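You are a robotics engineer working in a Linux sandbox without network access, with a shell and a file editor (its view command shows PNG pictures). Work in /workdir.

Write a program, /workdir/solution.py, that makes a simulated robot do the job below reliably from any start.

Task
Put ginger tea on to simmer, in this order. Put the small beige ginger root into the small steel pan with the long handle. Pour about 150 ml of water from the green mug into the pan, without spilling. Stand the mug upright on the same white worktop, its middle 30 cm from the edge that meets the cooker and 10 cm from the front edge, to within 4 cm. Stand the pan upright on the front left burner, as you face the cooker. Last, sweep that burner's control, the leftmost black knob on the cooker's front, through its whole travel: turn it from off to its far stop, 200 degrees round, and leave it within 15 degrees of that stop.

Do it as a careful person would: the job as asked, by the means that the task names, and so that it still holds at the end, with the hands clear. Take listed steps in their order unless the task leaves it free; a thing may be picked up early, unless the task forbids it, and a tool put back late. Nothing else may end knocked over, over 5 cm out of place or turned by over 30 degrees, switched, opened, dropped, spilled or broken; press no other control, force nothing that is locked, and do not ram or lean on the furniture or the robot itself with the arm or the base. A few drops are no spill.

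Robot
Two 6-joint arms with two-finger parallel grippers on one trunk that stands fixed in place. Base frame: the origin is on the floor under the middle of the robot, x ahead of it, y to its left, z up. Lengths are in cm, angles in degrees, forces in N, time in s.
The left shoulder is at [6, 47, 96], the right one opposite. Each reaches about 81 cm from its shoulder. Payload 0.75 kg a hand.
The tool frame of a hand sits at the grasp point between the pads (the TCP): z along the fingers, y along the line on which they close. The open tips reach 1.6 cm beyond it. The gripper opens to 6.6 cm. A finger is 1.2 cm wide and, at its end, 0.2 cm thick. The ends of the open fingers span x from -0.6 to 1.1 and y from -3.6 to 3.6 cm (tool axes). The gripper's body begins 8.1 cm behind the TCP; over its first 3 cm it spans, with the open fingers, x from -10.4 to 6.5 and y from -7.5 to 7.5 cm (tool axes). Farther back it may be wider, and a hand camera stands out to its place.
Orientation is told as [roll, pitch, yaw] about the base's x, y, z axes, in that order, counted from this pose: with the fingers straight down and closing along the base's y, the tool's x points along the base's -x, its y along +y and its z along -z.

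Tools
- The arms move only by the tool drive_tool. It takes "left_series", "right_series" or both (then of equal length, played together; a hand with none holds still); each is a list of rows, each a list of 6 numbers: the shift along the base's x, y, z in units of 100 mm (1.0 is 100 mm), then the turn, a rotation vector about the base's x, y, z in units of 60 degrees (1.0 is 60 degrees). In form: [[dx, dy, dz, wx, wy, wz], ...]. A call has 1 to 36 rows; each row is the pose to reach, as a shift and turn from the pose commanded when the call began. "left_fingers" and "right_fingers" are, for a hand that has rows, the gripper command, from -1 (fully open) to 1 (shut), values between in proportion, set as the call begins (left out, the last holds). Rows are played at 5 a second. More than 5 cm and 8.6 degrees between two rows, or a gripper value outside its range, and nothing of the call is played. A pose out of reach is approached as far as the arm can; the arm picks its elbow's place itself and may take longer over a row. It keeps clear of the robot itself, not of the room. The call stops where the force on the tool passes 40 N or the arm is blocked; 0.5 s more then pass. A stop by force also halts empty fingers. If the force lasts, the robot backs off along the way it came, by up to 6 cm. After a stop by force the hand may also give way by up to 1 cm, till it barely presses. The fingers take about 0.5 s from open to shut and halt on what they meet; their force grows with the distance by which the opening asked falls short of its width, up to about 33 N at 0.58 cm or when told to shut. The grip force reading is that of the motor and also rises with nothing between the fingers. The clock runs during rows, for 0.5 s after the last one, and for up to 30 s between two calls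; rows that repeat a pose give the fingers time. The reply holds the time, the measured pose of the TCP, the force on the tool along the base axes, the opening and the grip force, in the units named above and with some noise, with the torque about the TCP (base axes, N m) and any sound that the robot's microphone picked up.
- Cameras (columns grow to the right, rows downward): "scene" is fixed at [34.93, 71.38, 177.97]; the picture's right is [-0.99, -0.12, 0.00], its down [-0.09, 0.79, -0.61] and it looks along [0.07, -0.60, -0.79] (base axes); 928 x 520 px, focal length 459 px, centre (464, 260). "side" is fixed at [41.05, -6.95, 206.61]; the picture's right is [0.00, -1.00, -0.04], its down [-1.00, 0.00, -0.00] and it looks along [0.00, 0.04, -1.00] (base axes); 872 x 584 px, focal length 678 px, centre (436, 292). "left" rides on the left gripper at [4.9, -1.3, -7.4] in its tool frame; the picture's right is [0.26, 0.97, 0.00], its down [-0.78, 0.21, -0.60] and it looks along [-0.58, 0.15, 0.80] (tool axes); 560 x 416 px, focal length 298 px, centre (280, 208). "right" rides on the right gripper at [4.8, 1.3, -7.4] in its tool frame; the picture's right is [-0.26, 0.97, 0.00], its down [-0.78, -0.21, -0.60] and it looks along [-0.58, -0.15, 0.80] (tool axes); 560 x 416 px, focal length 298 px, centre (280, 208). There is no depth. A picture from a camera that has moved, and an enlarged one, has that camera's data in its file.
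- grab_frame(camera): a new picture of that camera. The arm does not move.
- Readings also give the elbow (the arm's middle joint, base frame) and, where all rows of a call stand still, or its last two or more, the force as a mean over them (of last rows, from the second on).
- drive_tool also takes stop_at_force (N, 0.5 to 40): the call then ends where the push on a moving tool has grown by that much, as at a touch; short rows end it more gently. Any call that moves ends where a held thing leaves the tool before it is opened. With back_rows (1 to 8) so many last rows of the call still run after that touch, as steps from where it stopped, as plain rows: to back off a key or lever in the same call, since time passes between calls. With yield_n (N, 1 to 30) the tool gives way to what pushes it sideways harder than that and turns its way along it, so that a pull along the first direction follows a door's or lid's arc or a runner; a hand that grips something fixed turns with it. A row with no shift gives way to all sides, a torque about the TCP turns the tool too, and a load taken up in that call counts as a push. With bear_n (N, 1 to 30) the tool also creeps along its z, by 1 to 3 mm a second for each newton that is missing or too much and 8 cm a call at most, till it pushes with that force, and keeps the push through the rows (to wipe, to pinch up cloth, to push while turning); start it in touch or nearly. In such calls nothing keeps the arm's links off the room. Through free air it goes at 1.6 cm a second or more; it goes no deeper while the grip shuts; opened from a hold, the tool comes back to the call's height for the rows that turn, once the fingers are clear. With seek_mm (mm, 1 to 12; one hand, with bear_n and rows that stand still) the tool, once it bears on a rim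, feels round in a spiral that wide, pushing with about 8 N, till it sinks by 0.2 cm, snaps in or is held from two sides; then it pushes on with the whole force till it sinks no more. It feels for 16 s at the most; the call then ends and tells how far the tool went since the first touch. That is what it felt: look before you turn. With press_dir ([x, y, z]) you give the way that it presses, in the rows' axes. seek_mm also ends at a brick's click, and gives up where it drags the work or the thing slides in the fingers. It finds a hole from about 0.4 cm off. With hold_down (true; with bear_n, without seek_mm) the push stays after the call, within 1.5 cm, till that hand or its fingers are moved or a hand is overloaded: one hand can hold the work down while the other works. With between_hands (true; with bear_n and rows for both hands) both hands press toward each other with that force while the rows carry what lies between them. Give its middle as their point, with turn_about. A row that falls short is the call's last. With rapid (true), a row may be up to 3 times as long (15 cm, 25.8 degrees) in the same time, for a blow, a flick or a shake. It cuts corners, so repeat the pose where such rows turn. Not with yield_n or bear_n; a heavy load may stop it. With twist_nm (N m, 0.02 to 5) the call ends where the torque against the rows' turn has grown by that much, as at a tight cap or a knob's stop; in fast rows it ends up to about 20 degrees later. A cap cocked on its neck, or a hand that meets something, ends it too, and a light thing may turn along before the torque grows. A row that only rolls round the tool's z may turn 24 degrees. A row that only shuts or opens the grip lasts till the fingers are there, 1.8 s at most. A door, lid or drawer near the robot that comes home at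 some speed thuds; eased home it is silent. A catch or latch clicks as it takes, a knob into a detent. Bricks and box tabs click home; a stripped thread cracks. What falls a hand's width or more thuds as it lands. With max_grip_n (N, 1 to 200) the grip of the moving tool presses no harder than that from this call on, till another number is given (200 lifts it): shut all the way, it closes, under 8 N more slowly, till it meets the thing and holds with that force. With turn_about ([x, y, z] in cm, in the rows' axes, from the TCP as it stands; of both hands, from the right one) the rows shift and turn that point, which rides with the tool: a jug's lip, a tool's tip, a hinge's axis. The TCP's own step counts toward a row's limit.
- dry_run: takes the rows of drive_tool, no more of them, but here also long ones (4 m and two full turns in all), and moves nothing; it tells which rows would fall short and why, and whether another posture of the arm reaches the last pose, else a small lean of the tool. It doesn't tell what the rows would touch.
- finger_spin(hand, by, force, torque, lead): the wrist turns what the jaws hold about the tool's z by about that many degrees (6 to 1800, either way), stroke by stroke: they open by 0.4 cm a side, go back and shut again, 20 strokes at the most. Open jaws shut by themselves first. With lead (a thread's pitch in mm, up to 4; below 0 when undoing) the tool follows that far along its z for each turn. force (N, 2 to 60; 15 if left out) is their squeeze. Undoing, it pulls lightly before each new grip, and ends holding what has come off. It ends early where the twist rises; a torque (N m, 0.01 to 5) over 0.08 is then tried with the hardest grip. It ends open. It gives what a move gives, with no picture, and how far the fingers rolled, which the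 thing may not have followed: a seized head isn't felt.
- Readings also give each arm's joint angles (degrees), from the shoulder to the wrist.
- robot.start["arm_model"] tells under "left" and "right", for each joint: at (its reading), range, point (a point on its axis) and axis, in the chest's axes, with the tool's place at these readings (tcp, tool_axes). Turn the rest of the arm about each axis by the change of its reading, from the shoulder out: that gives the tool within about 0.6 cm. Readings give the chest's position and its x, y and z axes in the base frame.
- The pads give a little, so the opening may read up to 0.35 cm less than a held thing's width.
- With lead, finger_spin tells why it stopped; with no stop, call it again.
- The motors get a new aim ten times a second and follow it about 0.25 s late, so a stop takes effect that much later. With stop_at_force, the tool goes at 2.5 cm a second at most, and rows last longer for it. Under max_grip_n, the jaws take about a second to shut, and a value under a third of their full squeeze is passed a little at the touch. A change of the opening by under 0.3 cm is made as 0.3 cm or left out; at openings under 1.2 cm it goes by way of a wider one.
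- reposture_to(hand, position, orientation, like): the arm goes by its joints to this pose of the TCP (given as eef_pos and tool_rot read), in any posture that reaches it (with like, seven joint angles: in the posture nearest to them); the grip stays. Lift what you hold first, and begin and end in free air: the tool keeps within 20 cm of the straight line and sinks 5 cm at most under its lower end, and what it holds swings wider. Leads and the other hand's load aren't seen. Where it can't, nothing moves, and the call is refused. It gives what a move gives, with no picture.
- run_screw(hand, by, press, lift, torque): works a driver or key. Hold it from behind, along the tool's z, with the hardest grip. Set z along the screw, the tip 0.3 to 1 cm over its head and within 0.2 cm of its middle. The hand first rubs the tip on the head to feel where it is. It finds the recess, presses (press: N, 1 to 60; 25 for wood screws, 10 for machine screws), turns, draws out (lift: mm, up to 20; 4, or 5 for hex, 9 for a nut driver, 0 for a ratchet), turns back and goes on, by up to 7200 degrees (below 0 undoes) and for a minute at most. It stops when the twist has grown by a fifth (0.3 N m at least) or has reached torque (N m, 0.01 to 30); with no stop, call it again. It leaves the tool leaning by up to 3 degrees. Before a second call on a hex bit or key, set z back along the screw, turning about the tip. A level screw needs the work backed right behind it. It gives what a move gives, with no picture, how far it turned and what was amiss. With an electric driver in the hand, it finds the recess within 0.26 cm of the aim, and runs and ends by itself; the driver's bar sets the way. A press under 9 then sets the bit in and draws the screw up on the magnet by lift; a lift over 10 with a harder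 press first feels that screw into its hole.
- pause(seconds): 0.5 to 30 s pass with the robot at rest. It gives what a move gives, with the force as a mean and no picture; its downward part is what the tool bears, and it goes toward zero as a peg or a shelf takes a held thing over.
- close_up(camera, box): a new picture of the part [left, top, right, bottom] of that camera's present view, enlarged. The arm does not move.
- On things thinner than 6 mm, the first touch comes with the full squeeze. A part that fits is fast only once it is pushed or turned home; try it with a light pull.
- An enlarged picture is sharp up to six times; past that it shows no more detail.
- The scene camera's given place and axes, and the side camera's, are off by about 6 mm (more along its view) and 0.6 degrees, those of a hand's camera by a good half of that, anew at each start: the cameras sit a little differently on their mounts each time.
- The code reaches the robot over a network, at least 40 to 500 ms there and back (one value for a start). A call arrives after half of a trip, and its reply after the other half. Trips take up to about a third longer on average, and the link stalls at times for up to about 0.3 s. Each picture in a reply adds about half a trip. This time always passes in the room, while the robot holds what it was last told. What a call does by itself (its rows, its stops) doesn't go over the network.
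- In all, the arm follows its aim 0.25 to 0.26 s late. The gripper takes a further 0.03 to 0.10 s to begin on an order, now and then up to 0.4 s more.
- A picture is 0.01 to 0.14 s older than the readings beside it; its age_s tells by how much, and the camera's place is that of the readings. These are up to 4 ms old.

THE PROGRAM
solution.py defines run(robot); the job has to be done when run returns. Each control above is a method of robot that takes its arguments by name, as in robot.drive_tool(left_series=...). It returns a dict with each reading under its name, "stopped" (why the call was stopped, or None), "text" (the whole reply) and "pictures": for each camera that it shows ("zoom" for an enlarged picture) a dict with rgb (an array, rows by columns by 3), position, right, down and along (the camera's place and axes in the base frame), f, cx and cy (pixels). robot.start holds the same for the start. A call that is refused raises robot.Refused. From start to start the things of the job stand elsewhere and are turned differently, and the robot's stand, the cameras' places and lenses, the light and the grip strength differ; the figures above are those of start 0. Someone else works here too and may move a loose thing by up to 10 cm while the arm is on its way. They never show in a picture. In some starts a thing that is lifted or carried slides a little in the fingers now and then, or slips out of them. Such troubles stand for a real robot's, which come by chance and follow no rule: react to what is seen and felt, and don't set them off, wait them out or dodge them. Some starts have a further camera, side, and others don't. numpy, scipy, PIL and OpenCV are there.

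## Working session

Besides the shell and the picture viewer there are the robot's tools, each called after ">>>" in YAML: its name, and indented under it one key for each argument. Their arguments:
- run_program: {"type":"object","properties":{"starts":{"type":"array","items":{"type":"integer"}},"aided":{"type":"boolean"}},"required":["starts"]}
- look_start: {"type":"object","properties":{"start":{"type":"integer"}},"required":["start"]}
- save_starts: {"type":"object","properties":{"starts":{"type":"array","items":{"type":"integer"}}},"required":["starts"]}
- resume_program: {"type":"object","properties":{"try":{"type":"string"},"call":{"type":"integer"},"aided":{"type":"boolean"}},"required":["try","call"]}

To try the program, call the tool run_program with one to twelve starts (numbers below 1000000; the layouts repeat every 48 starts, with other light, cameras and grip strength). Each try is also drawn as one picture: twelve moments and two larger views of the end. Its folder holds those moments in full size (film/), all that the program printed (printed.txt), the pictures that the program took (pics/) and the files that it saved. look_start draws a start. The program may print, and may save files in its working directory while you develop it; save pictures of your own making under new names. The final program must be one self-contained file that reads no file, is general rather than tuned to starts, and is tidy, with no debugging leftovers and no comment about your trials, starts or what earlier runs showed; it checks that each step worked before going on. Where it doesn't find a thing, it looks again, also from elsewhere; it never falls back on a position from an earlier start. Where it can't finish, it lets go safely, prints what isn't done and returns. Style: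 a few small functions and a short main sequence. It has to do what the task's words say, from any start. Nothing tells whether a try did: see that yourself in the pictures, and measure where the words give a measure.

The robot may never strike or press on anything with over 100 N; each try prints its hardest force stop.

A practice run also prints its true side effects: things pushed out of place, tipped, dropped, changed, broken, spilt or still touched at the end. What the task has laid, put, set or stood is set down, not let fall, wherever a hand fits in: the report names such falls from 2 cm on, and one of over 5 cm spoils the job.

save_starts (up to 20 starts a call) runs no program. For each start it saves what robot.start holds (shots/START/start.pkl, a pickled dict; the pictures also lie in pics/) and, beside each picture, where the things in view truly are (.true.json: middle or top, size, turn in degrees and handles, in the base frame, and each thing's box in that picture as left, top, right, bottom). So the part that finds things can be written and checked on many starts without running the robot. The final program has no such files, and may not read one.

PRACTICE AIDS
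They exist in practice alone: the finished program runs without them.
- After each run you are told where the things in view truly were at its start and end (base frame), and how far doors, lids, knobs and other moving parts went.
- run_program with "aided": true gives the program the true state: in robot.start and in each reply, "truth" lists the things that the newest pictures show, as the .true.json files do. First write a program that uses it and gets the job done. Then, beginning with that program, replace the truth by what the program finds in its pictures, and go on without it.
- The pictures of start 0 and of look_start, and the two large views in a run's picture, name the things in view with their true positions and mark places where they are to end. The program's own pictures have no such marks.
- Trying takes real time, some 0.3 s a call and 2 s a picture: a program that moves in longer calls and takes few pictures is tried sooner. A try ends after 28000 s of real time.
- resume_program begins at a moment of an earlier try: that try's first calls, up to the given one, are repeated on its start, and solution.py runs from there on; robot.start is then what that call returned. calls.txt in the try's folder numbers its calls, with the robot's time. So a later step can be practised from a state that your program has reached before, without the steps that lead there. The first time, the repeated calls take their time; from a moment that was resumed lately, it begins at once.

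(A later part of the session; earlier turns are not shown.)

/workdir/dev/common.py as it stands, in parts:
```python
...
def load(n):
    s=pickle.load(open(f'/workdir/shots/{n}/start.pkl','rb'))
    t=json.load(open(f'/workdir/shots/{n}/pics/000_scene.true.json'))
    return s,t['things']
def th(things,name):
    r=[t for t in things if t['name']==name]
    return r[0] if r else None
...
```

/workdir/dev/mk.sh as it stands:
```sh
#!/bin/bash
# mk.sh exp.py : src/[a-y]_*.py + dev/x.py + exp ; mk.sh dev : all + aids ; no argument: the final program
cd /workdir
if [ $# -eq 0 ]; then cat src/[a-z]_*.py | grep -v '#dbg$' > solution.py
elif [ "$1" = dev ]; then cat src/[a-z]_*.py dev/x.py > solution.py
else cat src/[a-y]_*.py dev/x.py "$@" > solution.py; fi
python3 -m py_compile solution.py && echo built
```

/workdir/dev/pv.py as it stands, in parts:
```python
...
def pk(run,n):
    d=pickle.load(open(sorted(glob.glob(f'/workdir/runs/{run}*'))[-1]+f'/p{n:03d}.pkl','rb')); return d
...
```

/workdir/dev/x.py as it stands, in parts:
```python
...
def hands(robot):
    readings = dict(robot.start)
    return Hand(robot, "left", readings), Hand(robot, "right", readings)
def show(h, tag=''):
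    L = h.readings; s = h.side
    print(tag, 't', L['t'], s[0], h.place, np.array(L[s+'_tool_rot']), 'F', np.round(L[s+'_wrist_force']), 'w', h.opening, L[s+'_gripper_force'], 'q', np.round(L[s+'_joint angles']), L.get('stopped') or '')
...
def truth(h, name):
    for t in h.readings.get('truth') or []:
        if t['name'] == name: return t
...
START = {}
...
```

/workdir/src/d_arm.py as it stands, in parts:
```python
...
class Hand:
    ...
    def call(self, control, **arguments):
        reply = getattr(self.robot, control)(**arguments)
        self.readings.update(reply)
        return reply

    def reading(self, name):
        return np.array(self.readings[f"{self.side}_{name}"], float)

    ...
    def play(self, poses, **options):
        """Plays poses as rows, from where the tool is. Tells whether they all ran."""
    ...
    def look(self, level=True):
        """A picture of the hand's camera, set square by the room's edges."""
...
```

```bash
cd /workdir && cat src/i_pan.py src/k_knob.py src/z_main.py dev/x.py dev/t6.py dev/pv.py
```

```text
# ---------------------------------------------------------------- the pan

def find_burner(kitchen):
    """The middle of the burner nearest to the worktop's corner, level with its grate."""
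    hand, near = kitchen.right, np.r_[kitchen.corner + [15, -17, 0.2], 0, 0, 0]
    for distance, dip in ((24, 85), (17, 70), (30, 75)):
        hand.hover(near[:3] - 2 * X, distance, dip)
        view = hand.look()
        ring = search(view, burner_model, near, grid((8, 8, 0), 0.25), [0], 0.35)
        print('burner', ring[:3] - kitchen.corner, contrast(view, burner_model, ring, np.zeros((1, 3)), 0.35), turn_of(hand.skew))  #dbg
        if contrast(view, burner_model, ring, np.zeros((1, 3)), 0.35)[0] > 0.55:
            return np.r_[ring[:2], GRATE_Z]
    raise Setback("the burner wasn't found")


def pan_grip(pan, dip, back=0.0, roll=90):
    """One finger lies along the top of the handle and one under it, so that the pan can't swing down."""
    axes = aim(pan[3] + 180, dip)
    return pan[:3] + 15.5 * heading(pan[3]) + 7.3 * Z - back * axes[:, 2], axes @ turn(Z * roll)


def take_pan(kitchen):
    """The hand dips more than the handle slopes, so that its body clears the cooker's grate."""
    hand = kitchen.right

    def go_and_look(pan):
        hand.travel(*first_in_reach(hand.side, (pan_grip(pan, dip, 12, roll=0) for dip in (50, 45, 40, 35, 30))))
        return hand.look()

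    pan, _ = kitchen.inspect(hand, PAN, go_and_look)
    hand.move(*pan_grip(pan, 34, 11), speed=14)
    hand.move(*pan_grip(pan, 27, 6), speed=6, within=0.4)
    show(hand, 'near')  #dbg
    view = hand.look()
    seen = search(view, pan_handle_end_on, pan, grid((1.8, 1.8, 1.5), 0.3), [0], 0.2)
    seen, score = fit([view], pan_handle_end_on, seen, [0.5, 0.5, 0.5, 0, 0, 0], 0.4)
    print('handle', seen[:3] - pan[:3], round(score, 2), turn_of(hand.skew))  #dbg
    if score < 0.2:
        raise Setback("the pan's handle isn't before the fingers")
    hand.move(*pan_grip(seen, 27, 2), speed=5, within=0.4)
    hand.move(*pan_grip(seen, 27), speed=3)
    print('at handle', hand.place - pan_grip(seen, 27)[0], hand.reading('wrist_force'))  #dbg
    hand.grasp(PAN, seen, 200)
    show(hand, 'grip'); print(true_tilt(hand, PAN))  #dbg


def lift_pan(hand):
    """A stretched arm can't lift the pan, so it slides it nearer first."""
    back = -heading(bearing(hand.axes[:, 2]))
    too_far = norm(span_of(hand.side, hand.place, hand.axes)) - 50.5
    if too_far > 0:
        hand.move(hand.place + too_far * back + Z, speed=4)
        hand.taken_at = hand.place, hand.axes
    hand.move(hand.place + 6 * Z + 1.5 * back, speed=5, within=8)
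    hand.move(hand.place + 10 * Z + 3 * back, turn(np.cross(Z, back) * 12) @ hand.axes, speed=6, within=3)
    show(hand, 'lifted'); print(true_tilt(hand, PAN))  #dbg


def stand_pan(kitchen):
    """The pan hangs a little nose down from the fingers; it comes level again as it is lowered."""
    hand, goal = kitchen.right, np.r_[kitchen.burner, HANDLE_COURSE, 0, 0]
    place, axes = pan_grip(goal, 15)
    hand.set_down(place + 0.4 * Z, axes)
    print('down', true_tilt(hand, PAN))  #dbg
    kitchen.poses["pan"] = goal
    hand.let_go(-10 * hand.axes[:, 2])


def pan_on_burner(kitchen):
    if kitchen.poses["pan"][1] > kitchen.corner[1]:
        return False
    pan, _ = kitchen.look_down(kitchen.right, BOWL, 0, 24, 85)
    print('off burner', pan[:3] - kitchen.burner)  #dbg
    return norm(pan[:2] - kitchen.burner[:2]) < 2.5


def put_pan(kitchen):
    if kitchen.burner is None:
        kitchen.burner = find_burner(kitchen)
    for _ in range(3):
        if pan_on_burner(kitchen):
            return
        take_pan(kitchen)
        lift_pan(kitchen.right)
        stand_pan(kitchen)
    raise Setback("the pan doesn't stand on the burner's middle")


# ---------------------------------------------------------------- the knob

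def knob_grip(pivot, swing, back=0.0):
    """The tool's pose on the knob's base, swung about the knob's axis. It dips, to clear the robot's stand."""
    around = turn(-X * swing)
    return pivot + around @ [-2.35 - back, 0, 0.3], around @ aim(0, 47)


def read_knob(hand, pivot, swing, reach):
    """Where the knob near this place stands and how far it is turned."""
    for back, look_swing in ((2.4, swing), (3.6, swing + 12), (5, 10)):
        hand.move(*knob_grip(pivot, look_swing, back), within=0.5, **{f"{hand.side}_fingers": -0.8})
        view = hand.look()
        spots = candidates(view, dial_model, np.r_[pivot, 0, 0, -90], grid([reach] * 3, (0.7, 0.3, 0.3)), [0], 0.3, 3)
        dial, score = best_fit(view, dial_model, spots, [2, 2, 2, 0, 0, 0], 0.5)
        mark = search(view, mark_model, dial, grid((0, 0.16, 0.16), 0.05), range(-60, 300, 4), 0.08)
        mark, plain = fit([view], mark_model, mark, [0, 0.5, 0.5, 15, 0, 0], 0.12)
        print('knob', dial[:3] - pivot, round(score, 2), 'angle', round(mark[3], 1), round(plain, 2), true_knob(hand))  #dbg
        if min(score, plain) > 0.4:
            return dial[:3], mark[3]
    raise Setback("the knob doesn't show")


def stroke_range(side, pivot):
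    """The swings about the knob's axis in which the wrist stays well away from the shoulder."""
    first = next((swing for swing in range(-25, 10, 5) if norm(span_of(side, *knob_grip(pivot, swing, 3.4))) > 15), 10)
    return first, max(35, first + 40)


def stroke_knob(hand, pivot, start, swing):
    """Turns the knob by its round base, with a grip so light that it slips at the stop."""
    hand.move(*knob_grip(pivot, start, 1.3), speed=4, within=0.3)
    hand.move(*knob_grip(pivot, start), speed=3)
    hand.touch(X, 3, 5)
    print('at', turn(X * start) @ (hand.place - pivot), hand.reading('wrist_force'))  #dbg
    hand.fingers(0, rows=8, max_grip_n=14)
    place, axes = hand.place, hand.axes
    swings = [*np.linspace(0, swing, int(swing / 4) + 2)[1:], swing]
    hand.play([(pivot + turn(-X * a) @ (place - pivot), turn(-X * a) @ axes) for a in swings])
    print('turned', round(swing), hand.opening, turn(X * (start + swing)) @ (hand.place - pivot), hand.reading('wrist_force'))  #dbg
    hand.fingers(6.0, rows=4)
    hand.move(hand.place - 3 * X, speed=8)


def turn_knob(kitchen):
    hand = kitchen.right
    pivot = kitchen.corner + [-2.8, -14, -6]
    first, last = stroke_range(hand.side, pivot)
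    hand.travel(*knob_grip(pivot, max(first, 0), 4.5), max(postures(hand.side, *knob_grip(pivot, first)), key=wrist_ease))
    pivot, _ = read_knob(hand, pivot - 1.5 * X, max(first, 0), 3.5)
    aimed_at = 0
    for _ in range(9):
        pivot, angle = read_knob(hand, pivot, first, 1.5)
        if aimed_at > KNOB_TRAVEL + 8 and angle > KNOB_TRAVEL - 6:
            return hand.move(hand.place + 15 * Z)
        swing = np.clip(KNOB_TRAVEL + 12 - angle, 10, last - first)
        stroke_knob(hand, pivot, first, swing)
        aimed_at = angle + swing
    raise Setback("the knob hasn't come to its far stop")


# ---------------------------------------------------------------- the job

def attempt(robot, kitchen, step, things):
    """Tries a step a few times. After a setback the hands withdraw and these things are sought anew."""
    for number in range(4):
        try:
            if number and things:
                kitchen.locate(*things)
            step(kitchen)
            return True
        except (Setback, robot.Refused) as trouble:
            print(f"Setback: {trouble}")
            clear_hands(robot, kitchen)
    return False


def clear_hands(robot, kitchen):
    for hand in (kitchen.left, kitchen.right):
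        for _ in range(3):
            try:
                hand.withdraw()
                break
            except (Setback, robot.Refused) as trouble:
                print(f"Setback: {trouble}")


def run(robot):
    START.update(robot.start)  #dbg
    kitchen = Kitchen(robot)
    steps = [("finding the things", Kitchen.survey, ()),
             ("the ginger into the pan", put_ginger, (MUG, PAN)),
             ("the water into the pan and the mug to its place", add_water, (MUG, PAN)),
             ("the pan onto the burner", put_pan, ()),
             ("the knob to its far stop", turn_knob, ())]
    while steps and attempt(robot, kitchen, *steps[0][1:]):
        steps.pop(0)
    clear_hands(robot, kitchen)
    print("Not done: " + "; ".join(step[0] for step in steps) if steps else "Done.")


# ---- development aids
import pickle
from PIL import Image
np.set_printoptions(precision=2, suppress=True, linewidth=200)
def hands(robot):
    readings = dict(robot.start)
    return Hand(robot, "left", readings), Hand(robot, "right", readings)
def show(h, tag=''):
    L = h.readings; s = h.side
    print(tag, 't', L['t'], s[0], h.place, np.array(L[s+'_tool_rot']), 'F', np.round(L[s+'_wrist_force']), 'w', h.opening, L[s+'_gripper_force'], 'q', np.round(L[s+'_joint angles']), L.get('stopped') or '')
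def keep(h, pic, name):
    pickle.dump({'pic': pic, 'state': {k: v for k, v in h.readings.items() if k not in ('pictures', 'arm_model')}, 'skew': h.skew}, open(name+'.pkl', 'wb'))
    Image.fromarray(np.asarray(pic['rgb'])).save(name+'.png')
def snap(h, name, level=True):
    v = h.look(level); keep(h, h.readings['pictures'][h.side], name); return v
def zoom(h, cam, P, r, name=None):
    v = View(START['pictures'][cam]); u, w = v.project(np.asarray(P, float)); s = r*v.scale(np.asarray(P, float))
    box = [max(0, u-s), max(0, w-s), min(v.size[0], u+s), min(v.size[1], w+s)]
    p = h.call('close_up', camera=cam, box=[int(round(b)) for b in box])['pictures']['zoom']
    if name: keep(h, p, name)
    return View(p)
def truth(h, name):
    for t in h.readings.get('truth') or []:
        if t['name'] == name: return t
def brief(t): return t and {k: v for k, v in t.items() if k not in ('name', 'size', 'box', 'moves', 'axis', 'shut_open')}
def true_corner(h): return np.array(truth(h, 'left worktop')['top'])-[13, 32, 0]
def true_mug(h):
    t = truth(h, 'mug'); return np.r_[np.array(t['centre'][:2])-1.9*heading(t['yaw'])[:2], t['foot_top_z'][0], t['yaw'], 0, 0]
def true_pan(h):
    t = truth(h, 'milk pan'); return np.r_[np.array(t['handles'][0][:2])-16.0*heading(t['yaw'])[:2], t['foot_top_z'][0], t['yaw'], 0, 0]
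START = {}
_call = Hand.call
COUNT = [0]
def _logged(self, control, **arguments):
    reply = _call(self, control, **arguments); COUNT[0] += 1
    for cam, pic in reply.get('pictures', {}).items():
        state = {k: v for k, v in self.readings.items() if k not in ('pictures', 'arm_model', 'text')}
        pickle.dump({'pic': pic, 'state': state, 'skew': self.skew, 'cam': cam}, open(f'p{COUNT[0]:03d}.pkl', 'wb'))
    return reply
Hand.call = _logged
def true_knob(h):
    t = truth(h, 'front left knob'); return t and ('true', t['now'])
def true_tilt(h, thing):
    if 'truth' not in h.readings: return ''
    zoom(h, 'scene', h.place+4*h.axes[:, 2], 17); t = truth(h, {'pan': 'milk pan', 'ginger': 'ginger root'}.get(thing.name, thing.name))
    return t and ('true', t['tilt'], t['foot_top_z'][0])
def true_edge(h, course):
    t = truth(h, 'mug'); p = truth(h, 'milk pan')
    if not (t and p): return None
    a = turn(-heading(course)*t['tilt']) @ turn(Z*(course+180))
    return turn(-Z*course) @ (np.array(t['centre'])-a@[1.9, MUG_RADIUS, 4.75]-true_pan(h)[:3])

from pv import *
import sys
ims=[]; run=None
for a in sys.argv[1:]:
    if not a.isdigit(): run=a; continue
    d=pk(run,int(a)); im=(255*(np.asarray(d['pic']['rgb'])/255)**.7).astype(np.uint8)
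    im=im[::-1,::-1].copy() if im.shape[:2]==(416,560) else cv2.resize(im,None,fx=416/im.shape[0],fy=416/im.shape[0],interpolation=cv2.INTER_AREA)
    if im.shape[1]>560: k=(im.shape[1]-560)//2; im=im[:,k:k+560].copy()
    cv2.putText(im,run[4:]+' '+a,(4,16),0,.6,(255,255,0),2); ims.append(im)
paste(ims,'/workdir/dev/a.png',1700)
import sys; sys.path.insert(0,'/workdir/dev')
from common import *
import common
for f in sorted(glob.glob('/workdir/src/[a-y]_*.py')): exec(compile(open(f).read(),f,'exec'))
def draw(view,model,pose,im=None,col=(255,0,255),k=1,gamma=1):
    if im is None: im=cv2.resize((255*(view.rgb/255)**gamma).astype(np.uint8),None,fx=k,fy=k,interpolation=cv2.INTER_CUBIC)
    for e in placed_edges(view,model,pose):
        px=view.project(e.points)
        for p,s in zip(px,e.seen&view.shows(px)):
            if s: cv2.circle(im,tuple(np.round((p*k-0.5)*16).astype(int)),24,col,-1,cv2.LINE_AA,4)
    return im
def crop(im,view,P,r,k=1,size=None):
    u,v=view.project(np.asarray(P,float))*k; s=int(r*view.scale(np.asarray(P,float))*k)
    out=cv2.getRectSubPix(im,(2*s,2*s),(float(u),float(v)))
    return cv2.resize(out,(size,size),interpolation=cv2.INTER_AREA) if size else out
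def handview(d,h,doubt=3.0):
    v=View(d['pic']); p,R=tool(d,h); v.hide_fingers(p,R,d['state'][h+'_grip_width'])
    E=squaring_turn(v,doubt); v.rotate(E,p); return v,E,p,R
def truemug(t): return np.r_[np.array(t['centre'][:2])-1.9*az(t['yaw'])[:2],t['foot_top_z'][0],t['yaw'],0,0]
def truepan(t): return np.r_[np.array(t['handles'][0][:2])-16.0*az(t['yaw'])[:2],t['foot_top_z'][0],t['yaw'],0,0]
def pk(run,n):
    d=pickle.load(open(sorted(glob.glob(f'/workdir/runs/{run}*'))[-1]+f'/p{n:03d}.pkl','rb')); return d
def hv(d,h,skew=None,level=True):
    v=View(d['pic']); p,R=tool(d,h); v.hide_fingers(p,R,d['state'][h+'_grip_width'])
    sk=d['skew'] if skew is None else skew
    E=R@sk@R.T
    if level: E=squaring_turn(v,3.0)
    v.rotate(E,p); return v,R.T@E@R,p,R
def tr(d,name): return th(d['state']['truth'],name)
```

```bash
cd /workdir && head -c 9000 runs/031_start43/printed.txt | cut -c1-220; ls runs/031_start43 | head -100 | tr '\n' ' '
```

```text
locate [('ginger', array([33.38,  4.23, 91.4 , 66.26]), 0.53), ('mug', array([ 40.11,  17.01,  91.4 , 150.46]), 0.52), ('pan', array([  56.89,   12.92,   91.4 , -125.33]), 0.62)]
inspect ginger [33.36  4.45 92.06 69.74] 0.61 [-1.59 -0.01 -1.4 ]
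near [33.43  4.26 92.21 68.75] 0.63 [-0.93  1.12 -1.61]
at ginger [-0.03 -0.03  0.09] [ 1.  -0.7  4.7]
gripped [-0.11 -0.08 -0.07] 2.42
inspect pan [  56.56   13.09   92.12 -125.33] 0.58 [-1.47 -0.38 -1.48]
release [0.   0.   3.03] [ 0.13 -0.1   0.31] dip 68
inspect pan [  56.72   13.24   92.44 -125.33] 0.61 [-2.16 -0.71 -2.09]
ginger area 12.448342267664678
inspect mug [ 40.27  17.18  91.83 150.61] 0.43 [-1.66 -0.09 -1.8 ]
water [ 40.26  17.18  91.94 150.82] 0.37 depth 3.6 0.47 ml 204
near [ 40.11  17.82  91.64 150.61] 0.59
near [ 40.07  17.72  91.71 150.62] 0.67
held 0.82 tilt 0.8 slid [0.01 0.16 0.3 ] [-1.51 -1.07 -1.8 ] skew [-1.66 -0.09 -1.8 ] ('true', 0, 94.4)
held 0.21 tilt 37.2 slid [0. 0. 0.] [0. 0. 0.] skew [-1.12  0.33 -0.87] ('true', 51, 102.8)
inspect pan [  56.44   13.38   92.23 -125.33] 0.51 [-1.12  0.33 -0.87]
held 0.16 tilt 27.0 slid [0. 0. 0.] [0. 0. 0.] skew [-0.98  0.48 -0.95] ('true', 55, 95.3)
edge [-3.04 -7.74  6.21] refit [ 0.02  0.11 -0.05] 0.32
held 0.16 tilt 62.4 slid [0. 0. 0.] [0. 0. 0.] skew [-1.06  0.74 -1.22] ('true', 65, 96.3)
edge [-2.41 -8.42  6.79] refit [ 0.12 -0.22  0.17] 0.4
held 0.17 tilt 74.8 slid [0. 0. 0.] [0. 0. 0.] skew [-1.11  1.02 -0.98] ('true', 73, 97.5)
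edge [-2.54 -9.15  7.41] refit [-0.05 -0.08  0.05] 0.15
aimed 70.9 ('true', 77, 97.9) edge [-2.57 -9.27  7.56]
held 0.19 tilt 9.2 slid [0. 0. 0.] [0. 0. 0.] skew [-1.11  1.02 -0.98] ('true', 44, 96.2)
over [ 0.75 -0.39  5.15] [-6.2  5.  28.4]
STOP stopped in row 4 (left hand): the force on the tool changed by as much as w
set down [ 0.92 -0.48  5.13] [ 2.1 -0.6  0. ]
STOP stopped in row 15 (left hand): the force on the tool passed its limit at 40
STOP stopped in row 14 (left hand): the force on the tool passed its limit at 40
Setback: the left arm is blocked
STOP stopped in row 5 (left hand): the force on the tool passed its limit at 42 
STOP stopped in row 6 (left hand): the force on the tool passed its limit at 47 
Setback: the left arm is blocked
STOP stopped in row 5 (left hand): the force on the tool passed its limit at 40 
STOP stopped in row 4 (left hand): the force on the tool passed its limit at 40 
Setback: the left arm is blocked
STOP stopped in row 5 (left hand): the force on the tool passed its limit at 40 
STOP stopped in row 4 (left hand): the force on the tool passed its limit at 40 
Setback: the left arm is blocked
locate [('mug', array([57.9 , 18.77, 91.4 , 21.42]), 0.05), ('pan', array([  56.87,   12.9 ,   91.4 , -125.21]), 0.61)]
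locate [('mug', array([ 34.56,  15.83,  91.4 , 116.82]), 0.15)]
locate [('mug', array([ 45.  ,   5.55,  91.4 , 157.36]), 0.12)]
locate [('mug', array([ 51.73,  16.48,  91.4 , -52.44]), 0.13)]
locate [('mug', array([ 40.72,  25.53,  91.4 , 146.57]), 0.23)]
Setback: the mug wasn't found
STOP stopped in row 4 (left hand): the force on the tool passed its limit at 41 
STOP stopped in row 5 (left hand): the force on the tool passed its limit at 40 
Setback: the left arm is blocked
STOP stopped in row 5 (left hand): the force on the tool passed its limit at 40 
STOP stopped in row 5 (left hand): the force on the tool passed its limit at 40 
Setback: the left arm is blocked
STOP stopped in row 5 (left hand): the force on the tool passed its limit at 40 
STOP stopped in row 4 (left hand): the force on the tool passed its limit at 40 
Setback: the left arm is blocked
locate [('mug', array([  57.94,   18.8 ,   91.4 , -161.41]), 0.04), ('pan', array([  56.86,   12.96,   91.4 , -125.18]), 0.6)]
locate [('mug', array([ 34.49,  16.21,  91.4 , 116.9 ]), 0.15)]
locate [('mug', array([ 43.63,   9.18,  91.4 , 159.06]), 0.16)]
locate [('mug', array([ 49.91,  17.22,  91.4 , -48.93]), 0.14)]
locate [('mug', array([ 43.16,  24.61,  91.4 , 154.74]), 0.16)]
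Setback: the mug wasn't found
STOP stopped in row 5 (left hand): the force on the tool passed its limit at 40 
over [ 0.24 -0.44  3.99] [-8.4  5.5 36.9]
STOP stopped in row 2 (left hand): the force on the tool passed its limit at 40 
STOP stopped in row 12 (left hand): the force on the tool passed its limit at 42
Setback: the left arm is blocked
STOP stopped in row 2 (left hand): the force on the tool passed its limit at 40 
over [0.2  0.01 4.02] [-10.3  11.9  13.1]
STOP stopped in row 6 (left hand): the force on the tool passed its limit at 40 
STOP stopped in row 12 (left hand): the force on the tool passed its limit at 40
Setback: the left arm is blocked
STOP stopped in row 2 (left hand): the force on the tool passed its limit at 40 
over [ 0.05 -0.18  4.03] [-9.7  7.  16.9]
STOP stopped in row 6 (left hand): the force on the tool passed its limit at 40 
STOP stopped in row 12 (left hand): the force on the tool passed its limit at 40
Setback: the left arm is blocked
locate [('mug', array([57.91, 18.73, 91.4 , 21.69]), 0.05), ('pan', array([  56.86,   12.87,   91.4 , -125.23]), 0.61)]
locate [('mug', array([ 34.51,  16.2 ,  91.4 , 117.  ]), 0.15)]
locate [('mug', array([ 44.12,   8.43,  91.4 , 159.77]), 0.13)]
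locate [('mug', array([ 56.25,  14.73,  91.4 , 164.91]), 0.12)]
locate [('mug', array([ 41.01,  25.84,  91.4 , 153.98]), 0.16)]
Setback: the mug wasn't found
STOP stopped in row 5 (left hand): the force on the tool passed its limit at 45 
over [ 0.4  -0.3   3.89] [-5.4  5.3 38.3]
STOP stopped in row 2 (left hand): the force on the tool passed its limit at 44 
STOP stopped in row 12 (left hand): the force on the tool passed its limit at 40
Setback: the left arm is blocked
STOP stopped in row 2 (left hand): the force on the tool passed its limit at 40 
over [ 0.13 -0.08  3.94] [-9.5 10.4 13.4]
STOP stopped in row 6 (left hand): the force on the tool passed its limit at 40 
STOP stopped in row 12 (left hand): the force on the tool passed its limit at 40
Setback: the left arm is blocked
STOP stopped in row 3 (left hand): the force on the tool passed its limit at 40 
over [ 0.16 -0.09  3.94] [-6.8  7.2 19.4]
STOP stopped in row 6 (left hand): the force on the tool passed its limit at 40 
STOP stopped in row 12 (left hand): the force on the tool passed its limit at 40
Setback: the left arm is blocked
STOP stopped in row 5 (left hand): the force on the tool passed its limit at 41 
STOP stopped in row 4 (left hand): the force on the tool passed its limit at 40 
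Setback: the left arm is blocked
STOP stopped in row 5 (left hand): the force on the tool passed its limit at 40 
STOP stopped in row 5 (left hand): the force on the tool passed its limit at 40 
Setback: the left arm is blocked
STOP stopped in row 5 (left hand): the force on the tool passed its limit at 40 
STOP stopped in row 5 (left hand): the force on the tool passed its limit at 40 
Setback: the left arm is blocked
Not done: the water into the pan and the mug to its place; the pan onto the burner; the knob to its far stop
calls.txt film film.png p003.pkl p004.pkl p005.pkl p006.pkl p009.pkl p012.pkl p020.pkl p032.pkl p035.pkl p036.pkl p040.pkl p042.pkl p048.pkl p049.pkl p053.pkl p054.pkl p057.pkl p058.pkl p060.pkl p061.pkl p063.pkl p064.pkl p067.pkl p069.pkl p070.pkl p103.pkl p104.pkl p105.pkl p106.pkl p109.pkl p114.pkl p117.pkl p143.pkl p144.pkl p145.pkl p146.pkl p149.pkl p152.pkl p155.pkl p187.pkl p188.pkl p189.pkl p190.pkl p193.pkl p196.pkl p199.pkl pics printed.txt solution.py 
```

```bash
cd /workdir/dev && python3 t6.py 031_start43 48 53 54 57 58 60 63 69 70 && head -75 ../runs/031_start43/calls.txt | cut -c1-150 | sed -n 40,75p
```

```text
40 54.8 s grab_frame
41 56.7 s drive_tool
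42 56.8 s grab_frame
43 59.1 s drive_tool
44 60.7 s drive_tool
45 63.1 s drive_tool
46 64.9 s drive_tool
47 66.5 s drive_tool
48 66.5 s grab_frame
49 67.4 s close_up
50 70.2 s drive_tool
51 72.6 s drive_tool
52 73.6 s drive_tool
53 73.6 s grab_frame
54 74.2 s close_up
55 76.4 s drive_tool
56 78.0 s drive_tool
57 78.1 s grab_frame
58 78.6 s close_up
59 82.9 s drive_tool
60 82.9 s grab_frame
61 83.6 s close_up
62 87.1 s drive_tool
63 87.1 s grab_frame
64 87.6 s close_up
65 89.5 s drive_tool
66 92.1 s pause
67 92.1 s close_up
68 97.0 s drive_tool
69 97.0 s grab_frame
70 97.8 s close_up
71 101.0 s drive_tool
72 102.8 s drive_tool
73 103.8 s drive_tool
74 105.8 s drive_tool
75 107.2 s drive_tool
```

View /workdir/dev/a.png

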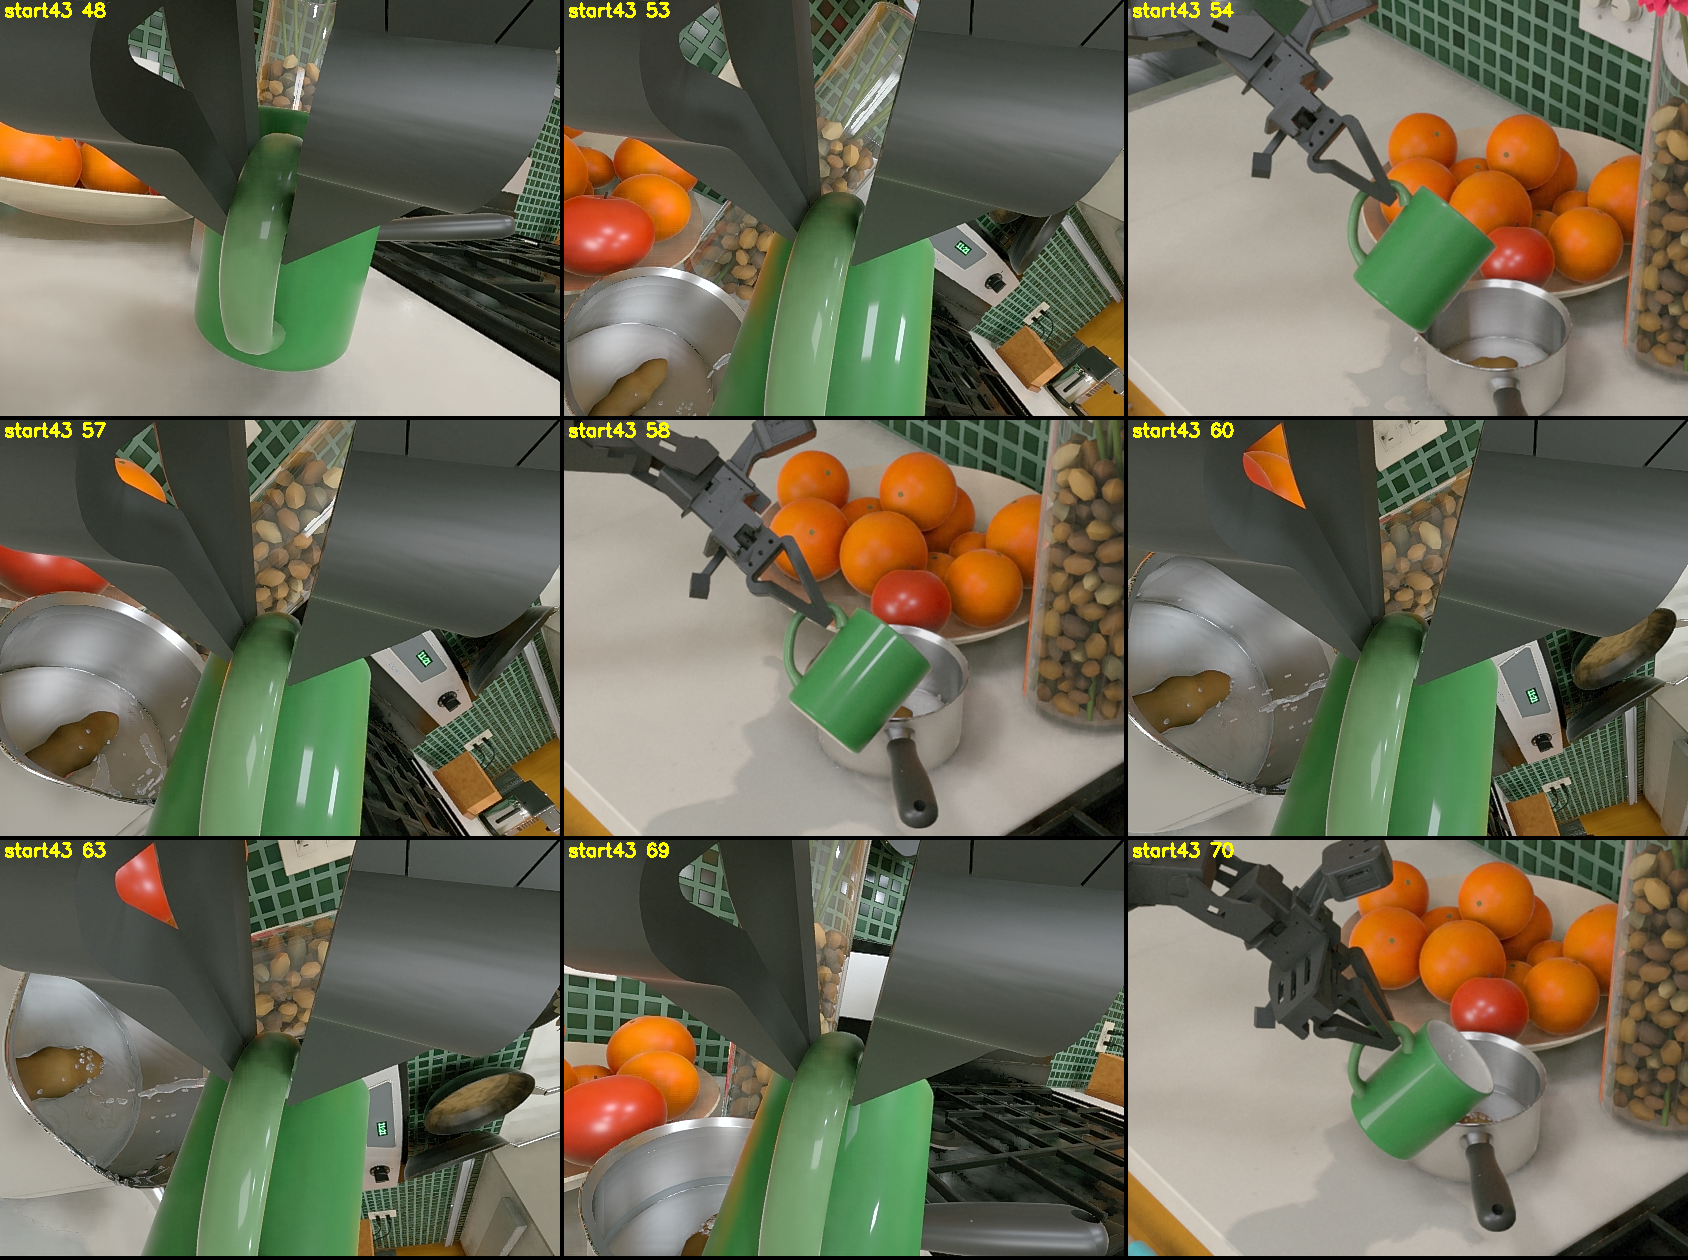

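```bash
cd /workdir/dev && python3 - <<'E'
from pv import *
for run,ns in (('031_start43',(42,48,49,53,54,57,60,69)),):
    for n in ns:
        s=pk(run,n)['state']; t=th(s['truth'],'mug') if s.get('truth') else None
        print(n,s['t'],s['left_eef_pos'],s['left_tool_rot'],s['left_grip_width'],s['left_gripper_force'],s['left_wrist_force'],s['left_ft_torque'],t and (t['centre'],t['tilt']))
E
cd ..; for r in 027_start1 027_start21 031_start7 031_start23; do echo $r; grep -E '^held|^aimed' runs/$r/printed.txt | cut -c1-140; done; grep -l . runs/031_start43/calls.txt; python3 - <<'E'
import sys; sys.path.insert(0,'/workdir/dev')
from pv import *
for run in ('027_start1','027_start21','031_start7','031_start23'):
    out=[]
    for f in sorted(glob.glob(f'/workdir/runs/{run}/p*.pkl')):
        s=pickle.load(open(f,'rb'))['state']
        if s['left_grip_width']<1.8: out.append((f[-7:-4],s['left_grip_width'],s['left_gripper_force']))
    print(run,out[::2])
E
```

```text
42 56.7 [34.3, 21.14, 97.52] [0.4, -45.4, -32.1] 6.61 0.1 [-8.8, 8.0, 0.0] [0.27, 0.06, 0.14] ([38.4, 17.9, 96.1], 0)
48 66.5 [36.29, 19.75, 100.65] [0.4, -45.6, -32.1] 0.84 33.0 [3.3, -5.0, -12.0] [0.39, 0.33, 0.13] ([39.1, 17.7, 99.1], 0)
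49 66.5 [36.29, 19.75, 100.65] [0.4, -45.6, -32.1] 0.84 33.0 [3.3, -5.0, -12.0] [0.39, 0.33, 0.13] ([39.1, 17.7, 99.2], 0)
53 73.6 [46.64, 16.14, 115.57] [-40.2, -40.1, -10.4] 1.23 32.5 [-13.3, 3.7, -10.7] [0.21, -0.26, 0.25] ([46.3, 12.7, 111.1], 51)
54 73.6 [46.64, 16.14, 115.57] [-40.2, -40.1, -10.4] 1.23 32.5 [-13.3, 3.7, -10.7] [0.21, -0.26, 0.25] ([46.3, 12.7, 111.1], 51)
57 78.0 [49.77, 14.32, 107.68] [-47.4, -36.2, -5.4] 1.23 32.8 [-4.2, 2.4, -0.3] [0.4, 0.16, -0.33] ([49.0, 10.5, 103.5], 55)
60 82.9 [50.96, 15.17, 106.92] [-64.2, -28.0, 5.1] 1.19 32.9 [-0.4, -0.7, 1.6] [0.46, -0.18, 0.25] ([49.7, 10.4, 103.8], 64)
69 97.0 [46.32, 11.67, 108.86] [-0.8, -43.7, -37.4] 1.19 33.2 [-4.9, 4.4, -10.6] [-0.18, -0.16, -0.02] ([47.2, 10.4, 103.8], 44)
027_start1
held 0.85 tilt 2.2 slid [ 0.28 -0.13  0.17] [ 0.77 -2.01  2.19] skew [ 2.87  0.03 -1.46] ('true', 1, 94.0)
held 0.84 tilt 30.4 slid [0.1  0.03 0.01] [-0.11  0.36  0.48] skew [ 2.01  0.09 -3.44] ('true', 31, 108.6)
held 0.83 tilt 37.2 slid [-0.04 -0.02 -0.01] [ 0.13 -0.28 -0.08] skew [ 1.61 -0.65 -4.  ] ('true', 38, 99.7)
held 0.86 tilt 53.6 slid [0.03 0.03 0.01] [-0.17 -0.57 -0.17] skew [ 1.72 -1.26 -3.65] ('true', 54, 100.5)
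held 0.86 tilt 66.2 slid [-0.02  0.08  0.07] [-0.64 -0.33 -0.33] skew [ 2.07 -1.6  -3.49] ('true', 67, 99.3)
aimed 71.2 ('true', 72, 99.4) edge [-0.72 -4.81  8.25]
held 0.75 tilt 5.6 slid [ 0.77 -0.08 -0.08] [ 0.67  2.77 -0.04] skew [ 2.07 -1.6  -3.49] ('true', 14, 99.4)
027_start21
held 0.83 tilt 1.2 slid [ 0.24 -0.05  0.07] [ 1.11 -1.62  1.29] skew [ 3.31  0.37 -0.51] ('true', 0, 94.4)
held 0.82 tilt 29.4 slid [ 0.08  0.02 -0.2 ] [0.07 0.18 1.2 ] skew [ 1.44 -0.41 -2.3 ] ('true', 31, 108.2)
held 0.81 tilt 39.0 slid [-0.01  0.02 -0.01] [-0.23 -0.23 -0.53] skew [ 1.98  0.07 -2.81] ('true', 39, 100.5)
held 0.82 tilt 54.6 slid [ 0.03 -0.    0.01] [ 0.07 -0.32  0.3 ] skew [ 2.23 -1.21 -2.33] ('true', 55, 100.2)
held 0.81 tilt 67.9 slid [-0.04 -0.03  0.07] [ 0.11 -0.1  -0.58] skew [ 2.43 -1.5  -2.42] ('true', 68, 100.2)
aimed 72.4 ('true', 72, 100.0) edge [-1.44 -4.37  8.95]
held 0.79 tilt 2.5 slid [ 0.    0.09 -0.03] [-0.63  0.33  0.02] skew [ 2.43 -1.5  -2.42] ('true', 7, 101.2)
031_start7
held 0.76 tilt 0.4 slid [-0.11 -0.03  0.48] [ 1.2  -0.84  1.04] skew [-4.51 -1.68  3.13] ('true', 1, 94.1)
held 0.84 tilt 28.0 slid [0.13 0.01 0.04] [0.03 0.41 1.47] skew [-3.11 -0.64  6.27] ('true', 29, 106.9)
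held 0.82 tilt 31.8 slid [ 0.01 -0.07 -0.04] [ 0.53 -0.01  0.14] skew [-3.36 -1.3   6.3 ] ('true', 33, 100.1)
held 0.81 tilt 49.3 slid [0.04 0.07 0.04] [-0.59  0.06 -0.89] skew [-3.49  0.75  6.22] ('true', 50, 98.4)
held 0.84 tilt 62.4 slid [-0.03  0.01 -0.04] [-0.05 -0.14  0.13] skew [-3.88  1.4   5.84] ('true', 63, 98.0)
aimed 67.5 ('true', 68, 98.1) edge [-1.04 -5.64  7.13]
held 0.75 tilt 3.1 slid [-0.   -0.06 -0.07] [0.41 0.56 0.23] skew [-3.88  1.4   5.84] ('true', 2, 103.1)
031_start23
held 0.79 tilt 0.6 slid [-0.04  0.26  0.62] [-1.68 -0.87 -1.84] skew [ 5.   -0.01  0.3 ] ('true', 3, 93.9)
held 0.76 tilt 30.1 slid [0.4  0.06 0.07] [-0.28  1.51  1.22] skew [ 3.58  0.05 -2.41] ('true', 31, 108.6)
held 0.88 tilt 36.8 slid [ 0.06  0.01 -0.06] [-0.11  0.38 -0.46] skew [ 2.18 -1.91 -3.07] ('true', 37, 100.3)
held 0.89 tilt 53.4 slid [0.02 0.03 0.02] [-0.14  0.49  0.33] skew [ 2.5  -2.34 -2.72] ('true', 54, 99.8)
held 0.88 tilt 66.3 slid [-0.04 -0.03  0.06] [ 0.17 -0.33 -0.17] skew [ 2.87 -3.42 -1.79] ('true', 66, 99.6)
aimed 71.2 ('true', 71, 99.3) edge [-0.92 -4.69  7.99]
held 0.87 tilt 2.3 slid [ 0.02  0.03 -0.12] [-0.2   0.29  0.01] skew [ 2.87 -3.42 -1.79] ('true', 9, 100.0)
runs/031_start43/calls.txt
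027_start1 [('046', 0.81, 24.0), ('051', 0.81, 23.8), ('056', 0.81, 23.9), ('059', 0.81, 23.8), ('062', 0.81, 24.5), ('066', 0.81, 23.6), ('069', 0.83, 23.7)]
027_start21 [('058', 0.84, 33.1), ('063', 0.84, 33.0), ('067', 0.84, 32.6), ('070', 0.84, 32.7), ('073', 0.81, 33.2), ('077', 0.81, 32.9), ('080', 0.81, 32.9)]
031_start7 [('053', 0.8, 33.1), ('058', 0.8, 33.0), ('062', 0.8, 32.6), ('065', 0.8, 33.4), ('068', 0.8, 33.3), ('072', 0.8, 32.8), ('075', 0.78, 33.2)]
031_start23 [('048', 0.84, 33.0), ('053', 0.84, 33.0), ('057', 0.84, 33.4), ('060', 0.84, 33.1), ('063', 0.84, 33.1), ('067', 0.84, 33.3), ('070', 0.84, 33.3)]
```

```bash
cd /workdir && cat dev/e15.py | head -30; cat > dev/e16.py <<'E'


def run(robot):
    START.update(robot.start)
    import pickle
    left, right = hands(robot)
    h = left
    show(h, 'begin')
    p0, a0 = h.place, h.axes
    for k in range(10):
        h.play([(p0 + (k + 1) * 1.0 * Z, a0)])
        v = h.look(False)
        t = truth(h, 'mug')
        print(k, h.readings['t'], h.place, h.opening, h.reading('gripper_force'), t and (np.array(t['centre']) - h.place, t['tilt']), h.readings.get('stopped'))
E
dev/mk.sh dev/e16.py
```

```text
def resumed(robot):
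    robot.start.setdefault('pictures', {})
    K = Kitchen(robot); K.cameras = ['scene']
    r = K.left.call('grab_frame', camera='scene'); START['pictures'] = dict(r['pictures'])
    K.corner = true_corner(K.left); K.poses['pan'] = true_pan(K.left); K.poses['mug'] = true_mug(K.left)
    return K
def st(H, p0, tag):
    print(tag, H.place - p0, 'dip', round(angle_between(Z, H.axes[:, 2]) - 90, 1), 'str', round(norm(span_of('right', H.place, H.axes)), 1), 'F', H.reading('wrist_force').round(), 'q6', H.reading('joint angles')[4:6].round(), H.opening, true_tilt(H, PAN))
def run(robot):
    K = resumed(robot); H = K.right; pan = K.poses['pan']
    p0, a0 = H.place, H.axes; back = -heading(bearing(a0[:, 2])); side = np.cross(Z, back)
    st(H, p0, 'start')
    for dz, b, up in ((.5, 3, 0), (.5, 3, 0), (3, 1, 0), (3, 1, 0), (3, 1, 4), (3, 1, 4), (3, 2, 4), (3, 2, 0)):
        H.move(H.place + dz * Z + b * back, turn(side * up) @ H.axes, speed=5, within=20); st(H, p0, 'lift')
    H.look(); print(turn_of(H.skew)); H.skew = np.eye(3)
    goal = np.r_[K.corner + [15.5, -17.5, 3.2], -125, 0, 0]
    place, axes = pan_grip(goal, 15)
    for dz in (9, 4, 2, 1, 0, -1):
        H.move(place + dz * Z, axes, speed=8 if dz > 5 else 4, within=.6 if dz > 1.5 else 4); st(H, place, 'down')
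        if dz in (4, 0): H.look(); print(turn_of(H.skew)); H.skew = np.eye(3)
    H.let_go(-10 * H.axes[:, 2])
built
```

>>> resume_program:
  try: "031_start43"
  call: 49
  aided: true

```text
start 43: the program ran to its end; ended at 77 s after 20 calls; force stops 0; side effects: spilled 7 ml or g; mug is still touched; something was spilt; picture: runs/032_start43/film.png
truly, at the start (base frame, cm): ginger root middle [33.3, 4.2, 92.4], turned -112.0 degrees; milk pan middle [51.9, 6.9, 96.3], turned -125.0 degrees; mug middle [38.4, 17.9, 96.1], turned 150.0 degrees; left worktop top [44.0, 28.0, 91.4], turned -90.0 degrees; front left ring top [46.5, -21.5, 94.6], turned -90.0 degrees; front left knob middle [26.8, -17.9, 85.3], turned to 0.0 degrees (shut 0.0, open 200.0); back right knob middle [26.8, -55.0, 85.3], turned to 0.0 degrees (shut 0.0, open 200.0); burner cap middle [46.5, -62.5, 92.7], turned -90.0 degrees; back left knob middle [26.8, -29.0, 85.3], turned to 0.0 degrees (shut 0.0, open 200.0); front right knob middle [26.8, -66.1, 85.3], turned to 0.0 degrees (shut 0.0, open 200.0); right hob grate middle [58.2, -59.6, 92.7], turned -90.0 degrees; burner cap middle [46.5, -21.5, 92.7], turned -90.0 degrees; left hob grate middle [58.2, -24.4, 92.7], turned -90.0 degrees; pink gerbera middle [71.2, 3.6, 115.6], turned -90.0 degrees; apple middle [65.5, 20.2, 97.5], turned -104.0 degrees; pink gerbera middle [71.4, 8.8, 115.3], turned -90.0 degrees
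truly, at the end (base frame, cm): ginger root middle [55.6, 13.4, 92.9], turned -33.0 degrees; milk pan middle [51.9, 6.9, 96.3], turned -125.0 degrees; mug middle [38.1, 18.2, 106.4], turned 149.0 degrees; left worktop top [44.0, 28.0, 91.4], turned -90.0 degrees; front left ring top [46.5, -21.5, 94.6], turned -90.0 degrees; front left knob middle [26.8, -17.9, 85.3], turned to 0.0 degrees (shut 0.0, open 200.0); back right knob middle [26.8, -55.0, 85.3], turned to 0.0 degrees (shut 0.0, open 200.0); burner cap middle [46.5, -62.5, 92.7], turned -90.0 degrees; apple middle [65.5, 20.2, 97.5], turned -104.0 degrees; orange middle [64.9, 34.8, 98.0], turned -54.0 degrees; orange middle [68.3, 27.4, 98.3], turned -51.0 degrees; back left knob middle [26.8, -29.0, 85.3], turned to 0.0 degrees (shut 0.0, open 200.0); front right knob middle [26.8, -66.1, 85.3], turned to 0.0 degrees (shut 0.0, open 200.0); right hob grate middle [58.2, -59.6, 92.7], turned -90.0 degrees; burner cap middle [46.5, -21.5, 92.7], turned -90.0 degrees; utensil drawer middle [52.4, 28.4, 77.4], slid to 0.0 (shut 0.0, open 40.0)
truly, parts that move: front left knob turns from 0 (shut) to 200 (open) degrees: 0 at the start, 0 to 0 on the way, 0 at the end; back right knob turns from 0 (shut) to 200 (open) degrees: 0 at the start, 0 to 0 on the way, 0 at the end; back left knob turns from 0 (shut) to 200 (open) degrees: 0 at the start, 0 to 0 on the way, 0 at the end; front right knob turns from 0 (shut) to 200 (open) degrees: 0 at the start, 0 to 0 on the way, 0 at the end; utensil drawer slides from 0 (shut) to 400 (open) mm: 0 at the start, 0 to 0 on the way, 0 at the end
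begin t 67.4 l [ 36.29  19.74 100.71] [  0.4 -45.7 -32. ] F [  3.  -5. -11.] w 0.84 33.1 q [ 48. -12.   0. 126. -28.  25.  37.] 
0 68.2 [ 36.34  19.67 102.25] 1.15 0.1 (array([ 1.96, -1.57, -4.25]), 30) None
1 69.3 [ 36.31  19.83 102.57] 1.12 32.7 (array([ 1.89, -1.53, -4.37]), 31) None
2 70.3 [ 36.3   19.56 103.26] 1.12 32.8 (array([ 1.8 , -1.46, -4.36]), 32) None
3 71.2 [ 36.37  19.65 104.61] 1.12 32.8 (array([ 1.83, -1.55, -4.31]), 31) None
4 72.2 [ 36.36  19.68 105.76] 1.12 33.4 (array([ 1.84, -1.48, -4.36]), 31) None
5 73.2 [ 36.28  19.8  106.7 ] 1.12 33.5 (array([ 1.92, -1.5 , -4.3 ]), 31) None
6 74.1 [ 36.37  19.75 107.73] 1.12 33.2 (array([ 1.83, -1.45, -4.33]), 31) None
7 75.1 [ 36.38  19.65 108.66] 1.12 33.0 (array([ 1.82, -1.45, -4.36]), 31) None
8 76.0 [ 36.24  19.71 109.77] 1.12 33.4 (array([ 1.86, -1.41, -4.37]), 31) None
9 76.9 [ 36.24  19.6  110.71] 1.12 33.0 (array([ 1.86, -1.4 , -4.31]), 32) None
```

```bash
cd /workdir && cat > dev/e16.py <<'E'


def run(robot):
    START.update(robot.start)
    h, right = hands(robot)
    p0, a0 = h.place, h.axes
    def poll(n):
        last = None
        for k in range(n):
            r = h.call('grab_frame', camera='left')
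            t = truth(h, 'mug')
            row = (h.opening, round(float(h.reading('gripper_force'))), t and t['tilt'])
            if last is None or abs(row[0] - last[0]) > 0.05 or abs(row[1] - last[1]) > 2 or row[2] != last[2] or k == n - 1:
                print(r['t'], h.place, row, t and np.array(t['centre']) - h.place)
            last = row
    poll(30)
    h.play([(p0 + Z, a0)])
    poll(14)
E
dev/mk.sh dev/e16.py
```

```text
built
```

>>> resume_program:
  try: "031_start43"
  call: 49
  aided: true

```text
start 43: the program crashed; ended at 68 s after 1 calls; force stops 0; side effects: mug is still touched; picture: runs/033_start43/film.png
truly, at the start (base frame, cm): ginger root middle [33.3, 4.2, 92.4], turned -112.0 degrees; milk pan middle [51.9, 6.9, 96.3], turned -125.0 degrees; mug middle [38.4, 17.9, 96.1], turned 150.0 degrees; left worktop top [44.0, 28.0, 91.4], turned -90.0 degrees; front left ring top [46.5, -21.5, 94.6], turned -90.0 degrees; front left knob middle [26.8, -17.9, 85.3], turned to 0.0 degrees (shut 0.0, open 200.0); back right knob middle [26.8, -55.0, 85.3], turned to 0.0 degrees (shut 0.0, open 200.0); burner cap middle [46.5, -62.5, 92.7], turned -90.0 degrees; back left knob middle [26.8, -29.0, 85.3], turned to 0.0 degrees (shut 0.0, open 200.0); front right knob middle [26.8, -66.1, 85.3], turned to 0.0 degrees (shut 0.0, open 200.0); right hob grate middle [58.2, -59.6, 92.7], turned -90.0 degrees; burner cap middle [46.5, -21.5, 92.7], turned -90.0 degrees; left hob grate middle [58.2, -24.4, 92.7], turned -90.0 degrees; pink gerbera middle [71.2, 3.6, 115.6], turned -90.0 degrees; apple middle [65.5, 20.2, 97.5], turned -104.0 degrees; pink gerbera middle [71.4, 8.8, 115.3], turned -90.0 degrees
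truly, at the end (base frame, cm): ginger root middle [55.6, 13.4, 92.9], turned -33.0 degrees; milk pan middle [51.9, 6.9, 96.3], turned -125.0 degrees; mug middle [39.1, 17.7, 99.2], turned 149.0 degrees; left worktop top [44.0, 28.0, 91.4], turned -90.0 degrees; front left ring top [46.5, -21.5, 94.6], turned -90.0 degrees; front left knob middle [26.8, -17.9, 85.3], turned to 0.0 degrees (shut 0.0, open 200.0); apple middle [65.5, 20.2, 97.5], turned -104.0 degrees; utensil drawer middle [52.4, 28.4, 77.4], slid to 0.0 (shut 0.0, open 40.0); back right knob middle [26.8, -55.0, 85.3], turned to 0.0 degrees (shut 0.0, open 200.0); burner cap middle [46.5, -62.5, 92.7], turned -90.0 degrees; wide hand towel middle [30.3, 22.4, 69.5], its own corners [[29.3, 32.5, 60.1], [29.5, 13.6, 59.5], [30.4, 13.1, 58.4], [30.9, 31.8, 58.3]], 8% lying open; orange middle [64.9, 34.8, 98.0], turned -54.0 degrees; orange middle [68.3, 27.4, 98.3], turned -51.0 degrees; back left knob middle [26.8, -29.0, 85.3], turned to 0.0 degrees (shut 0.0, open 200.0); front right knob middle [26.8, -66.1, 85.3], turned to 0.0 degrees (shut 0.0, open 200.0); orange middle [72.4, 17.7, 97.7], turned -91.0 degrees
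truly, parts that move: front left knob turns from 0 (shut) to 200 (open) degrees: 0 at the start, 0 to 0 on the way, 0 at the end; back right knob turns from 0 (shut) to 200 (open) degrees: 0 at the start, 0 to 0 on the way, 0 at the end; back left knob turns from 0 (shut) to 200 (open) degrees: 0 at the start, 0 to 0 on the way, 0 at the end; front right knob turns from 0 (shut) to 200 (open) degrees: 0 at the start, 0 to 0 on the way, 0 at the end; utensil drawer slides from 0 (shut) to 400 (open) mm: 0 at the start, 0 to 0 on the way, 0 at the end
Traceback (most recent call last):
  File "solution.py", line 1289, in run
    poll(30)
    ~~~~^^^^
  File "solution.py", line 1287, in poll
    print(r['t'], h.place, row, t and np.array(t['centre']) - h.place)
          ~^^^^^
KeyError: 't'
```

```bash
cd /workdir && cat > dev/e16.py <<'E'


def run(robot):
    START.update(robot.start)
    h, right = hands(robot)
    p0, a0 = h.place, h.axes
    def poll(n):
        last = None
        for k in range(n):
            r = h.call('grab_frame', camera='left')
            t = truth(h, 'mug')
            row = t and (t['tilt'], t['centre'])
            if last != row or k == n - 1:
                print(k, row, r['pictures']['left'].get('age_s'))
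            last = row
        return r
    r = poll(30)
    print(list(r), r['text'][:300])
    h.call('pause', seconds=0.5); show(h)
    h.play([(p0 + Z, a0)]); show(h)
    poll(10)
    h.call('pause', seconds=0.5); show(h)
E
dev/mk.sh dev/e16.py
```

```text
built
```

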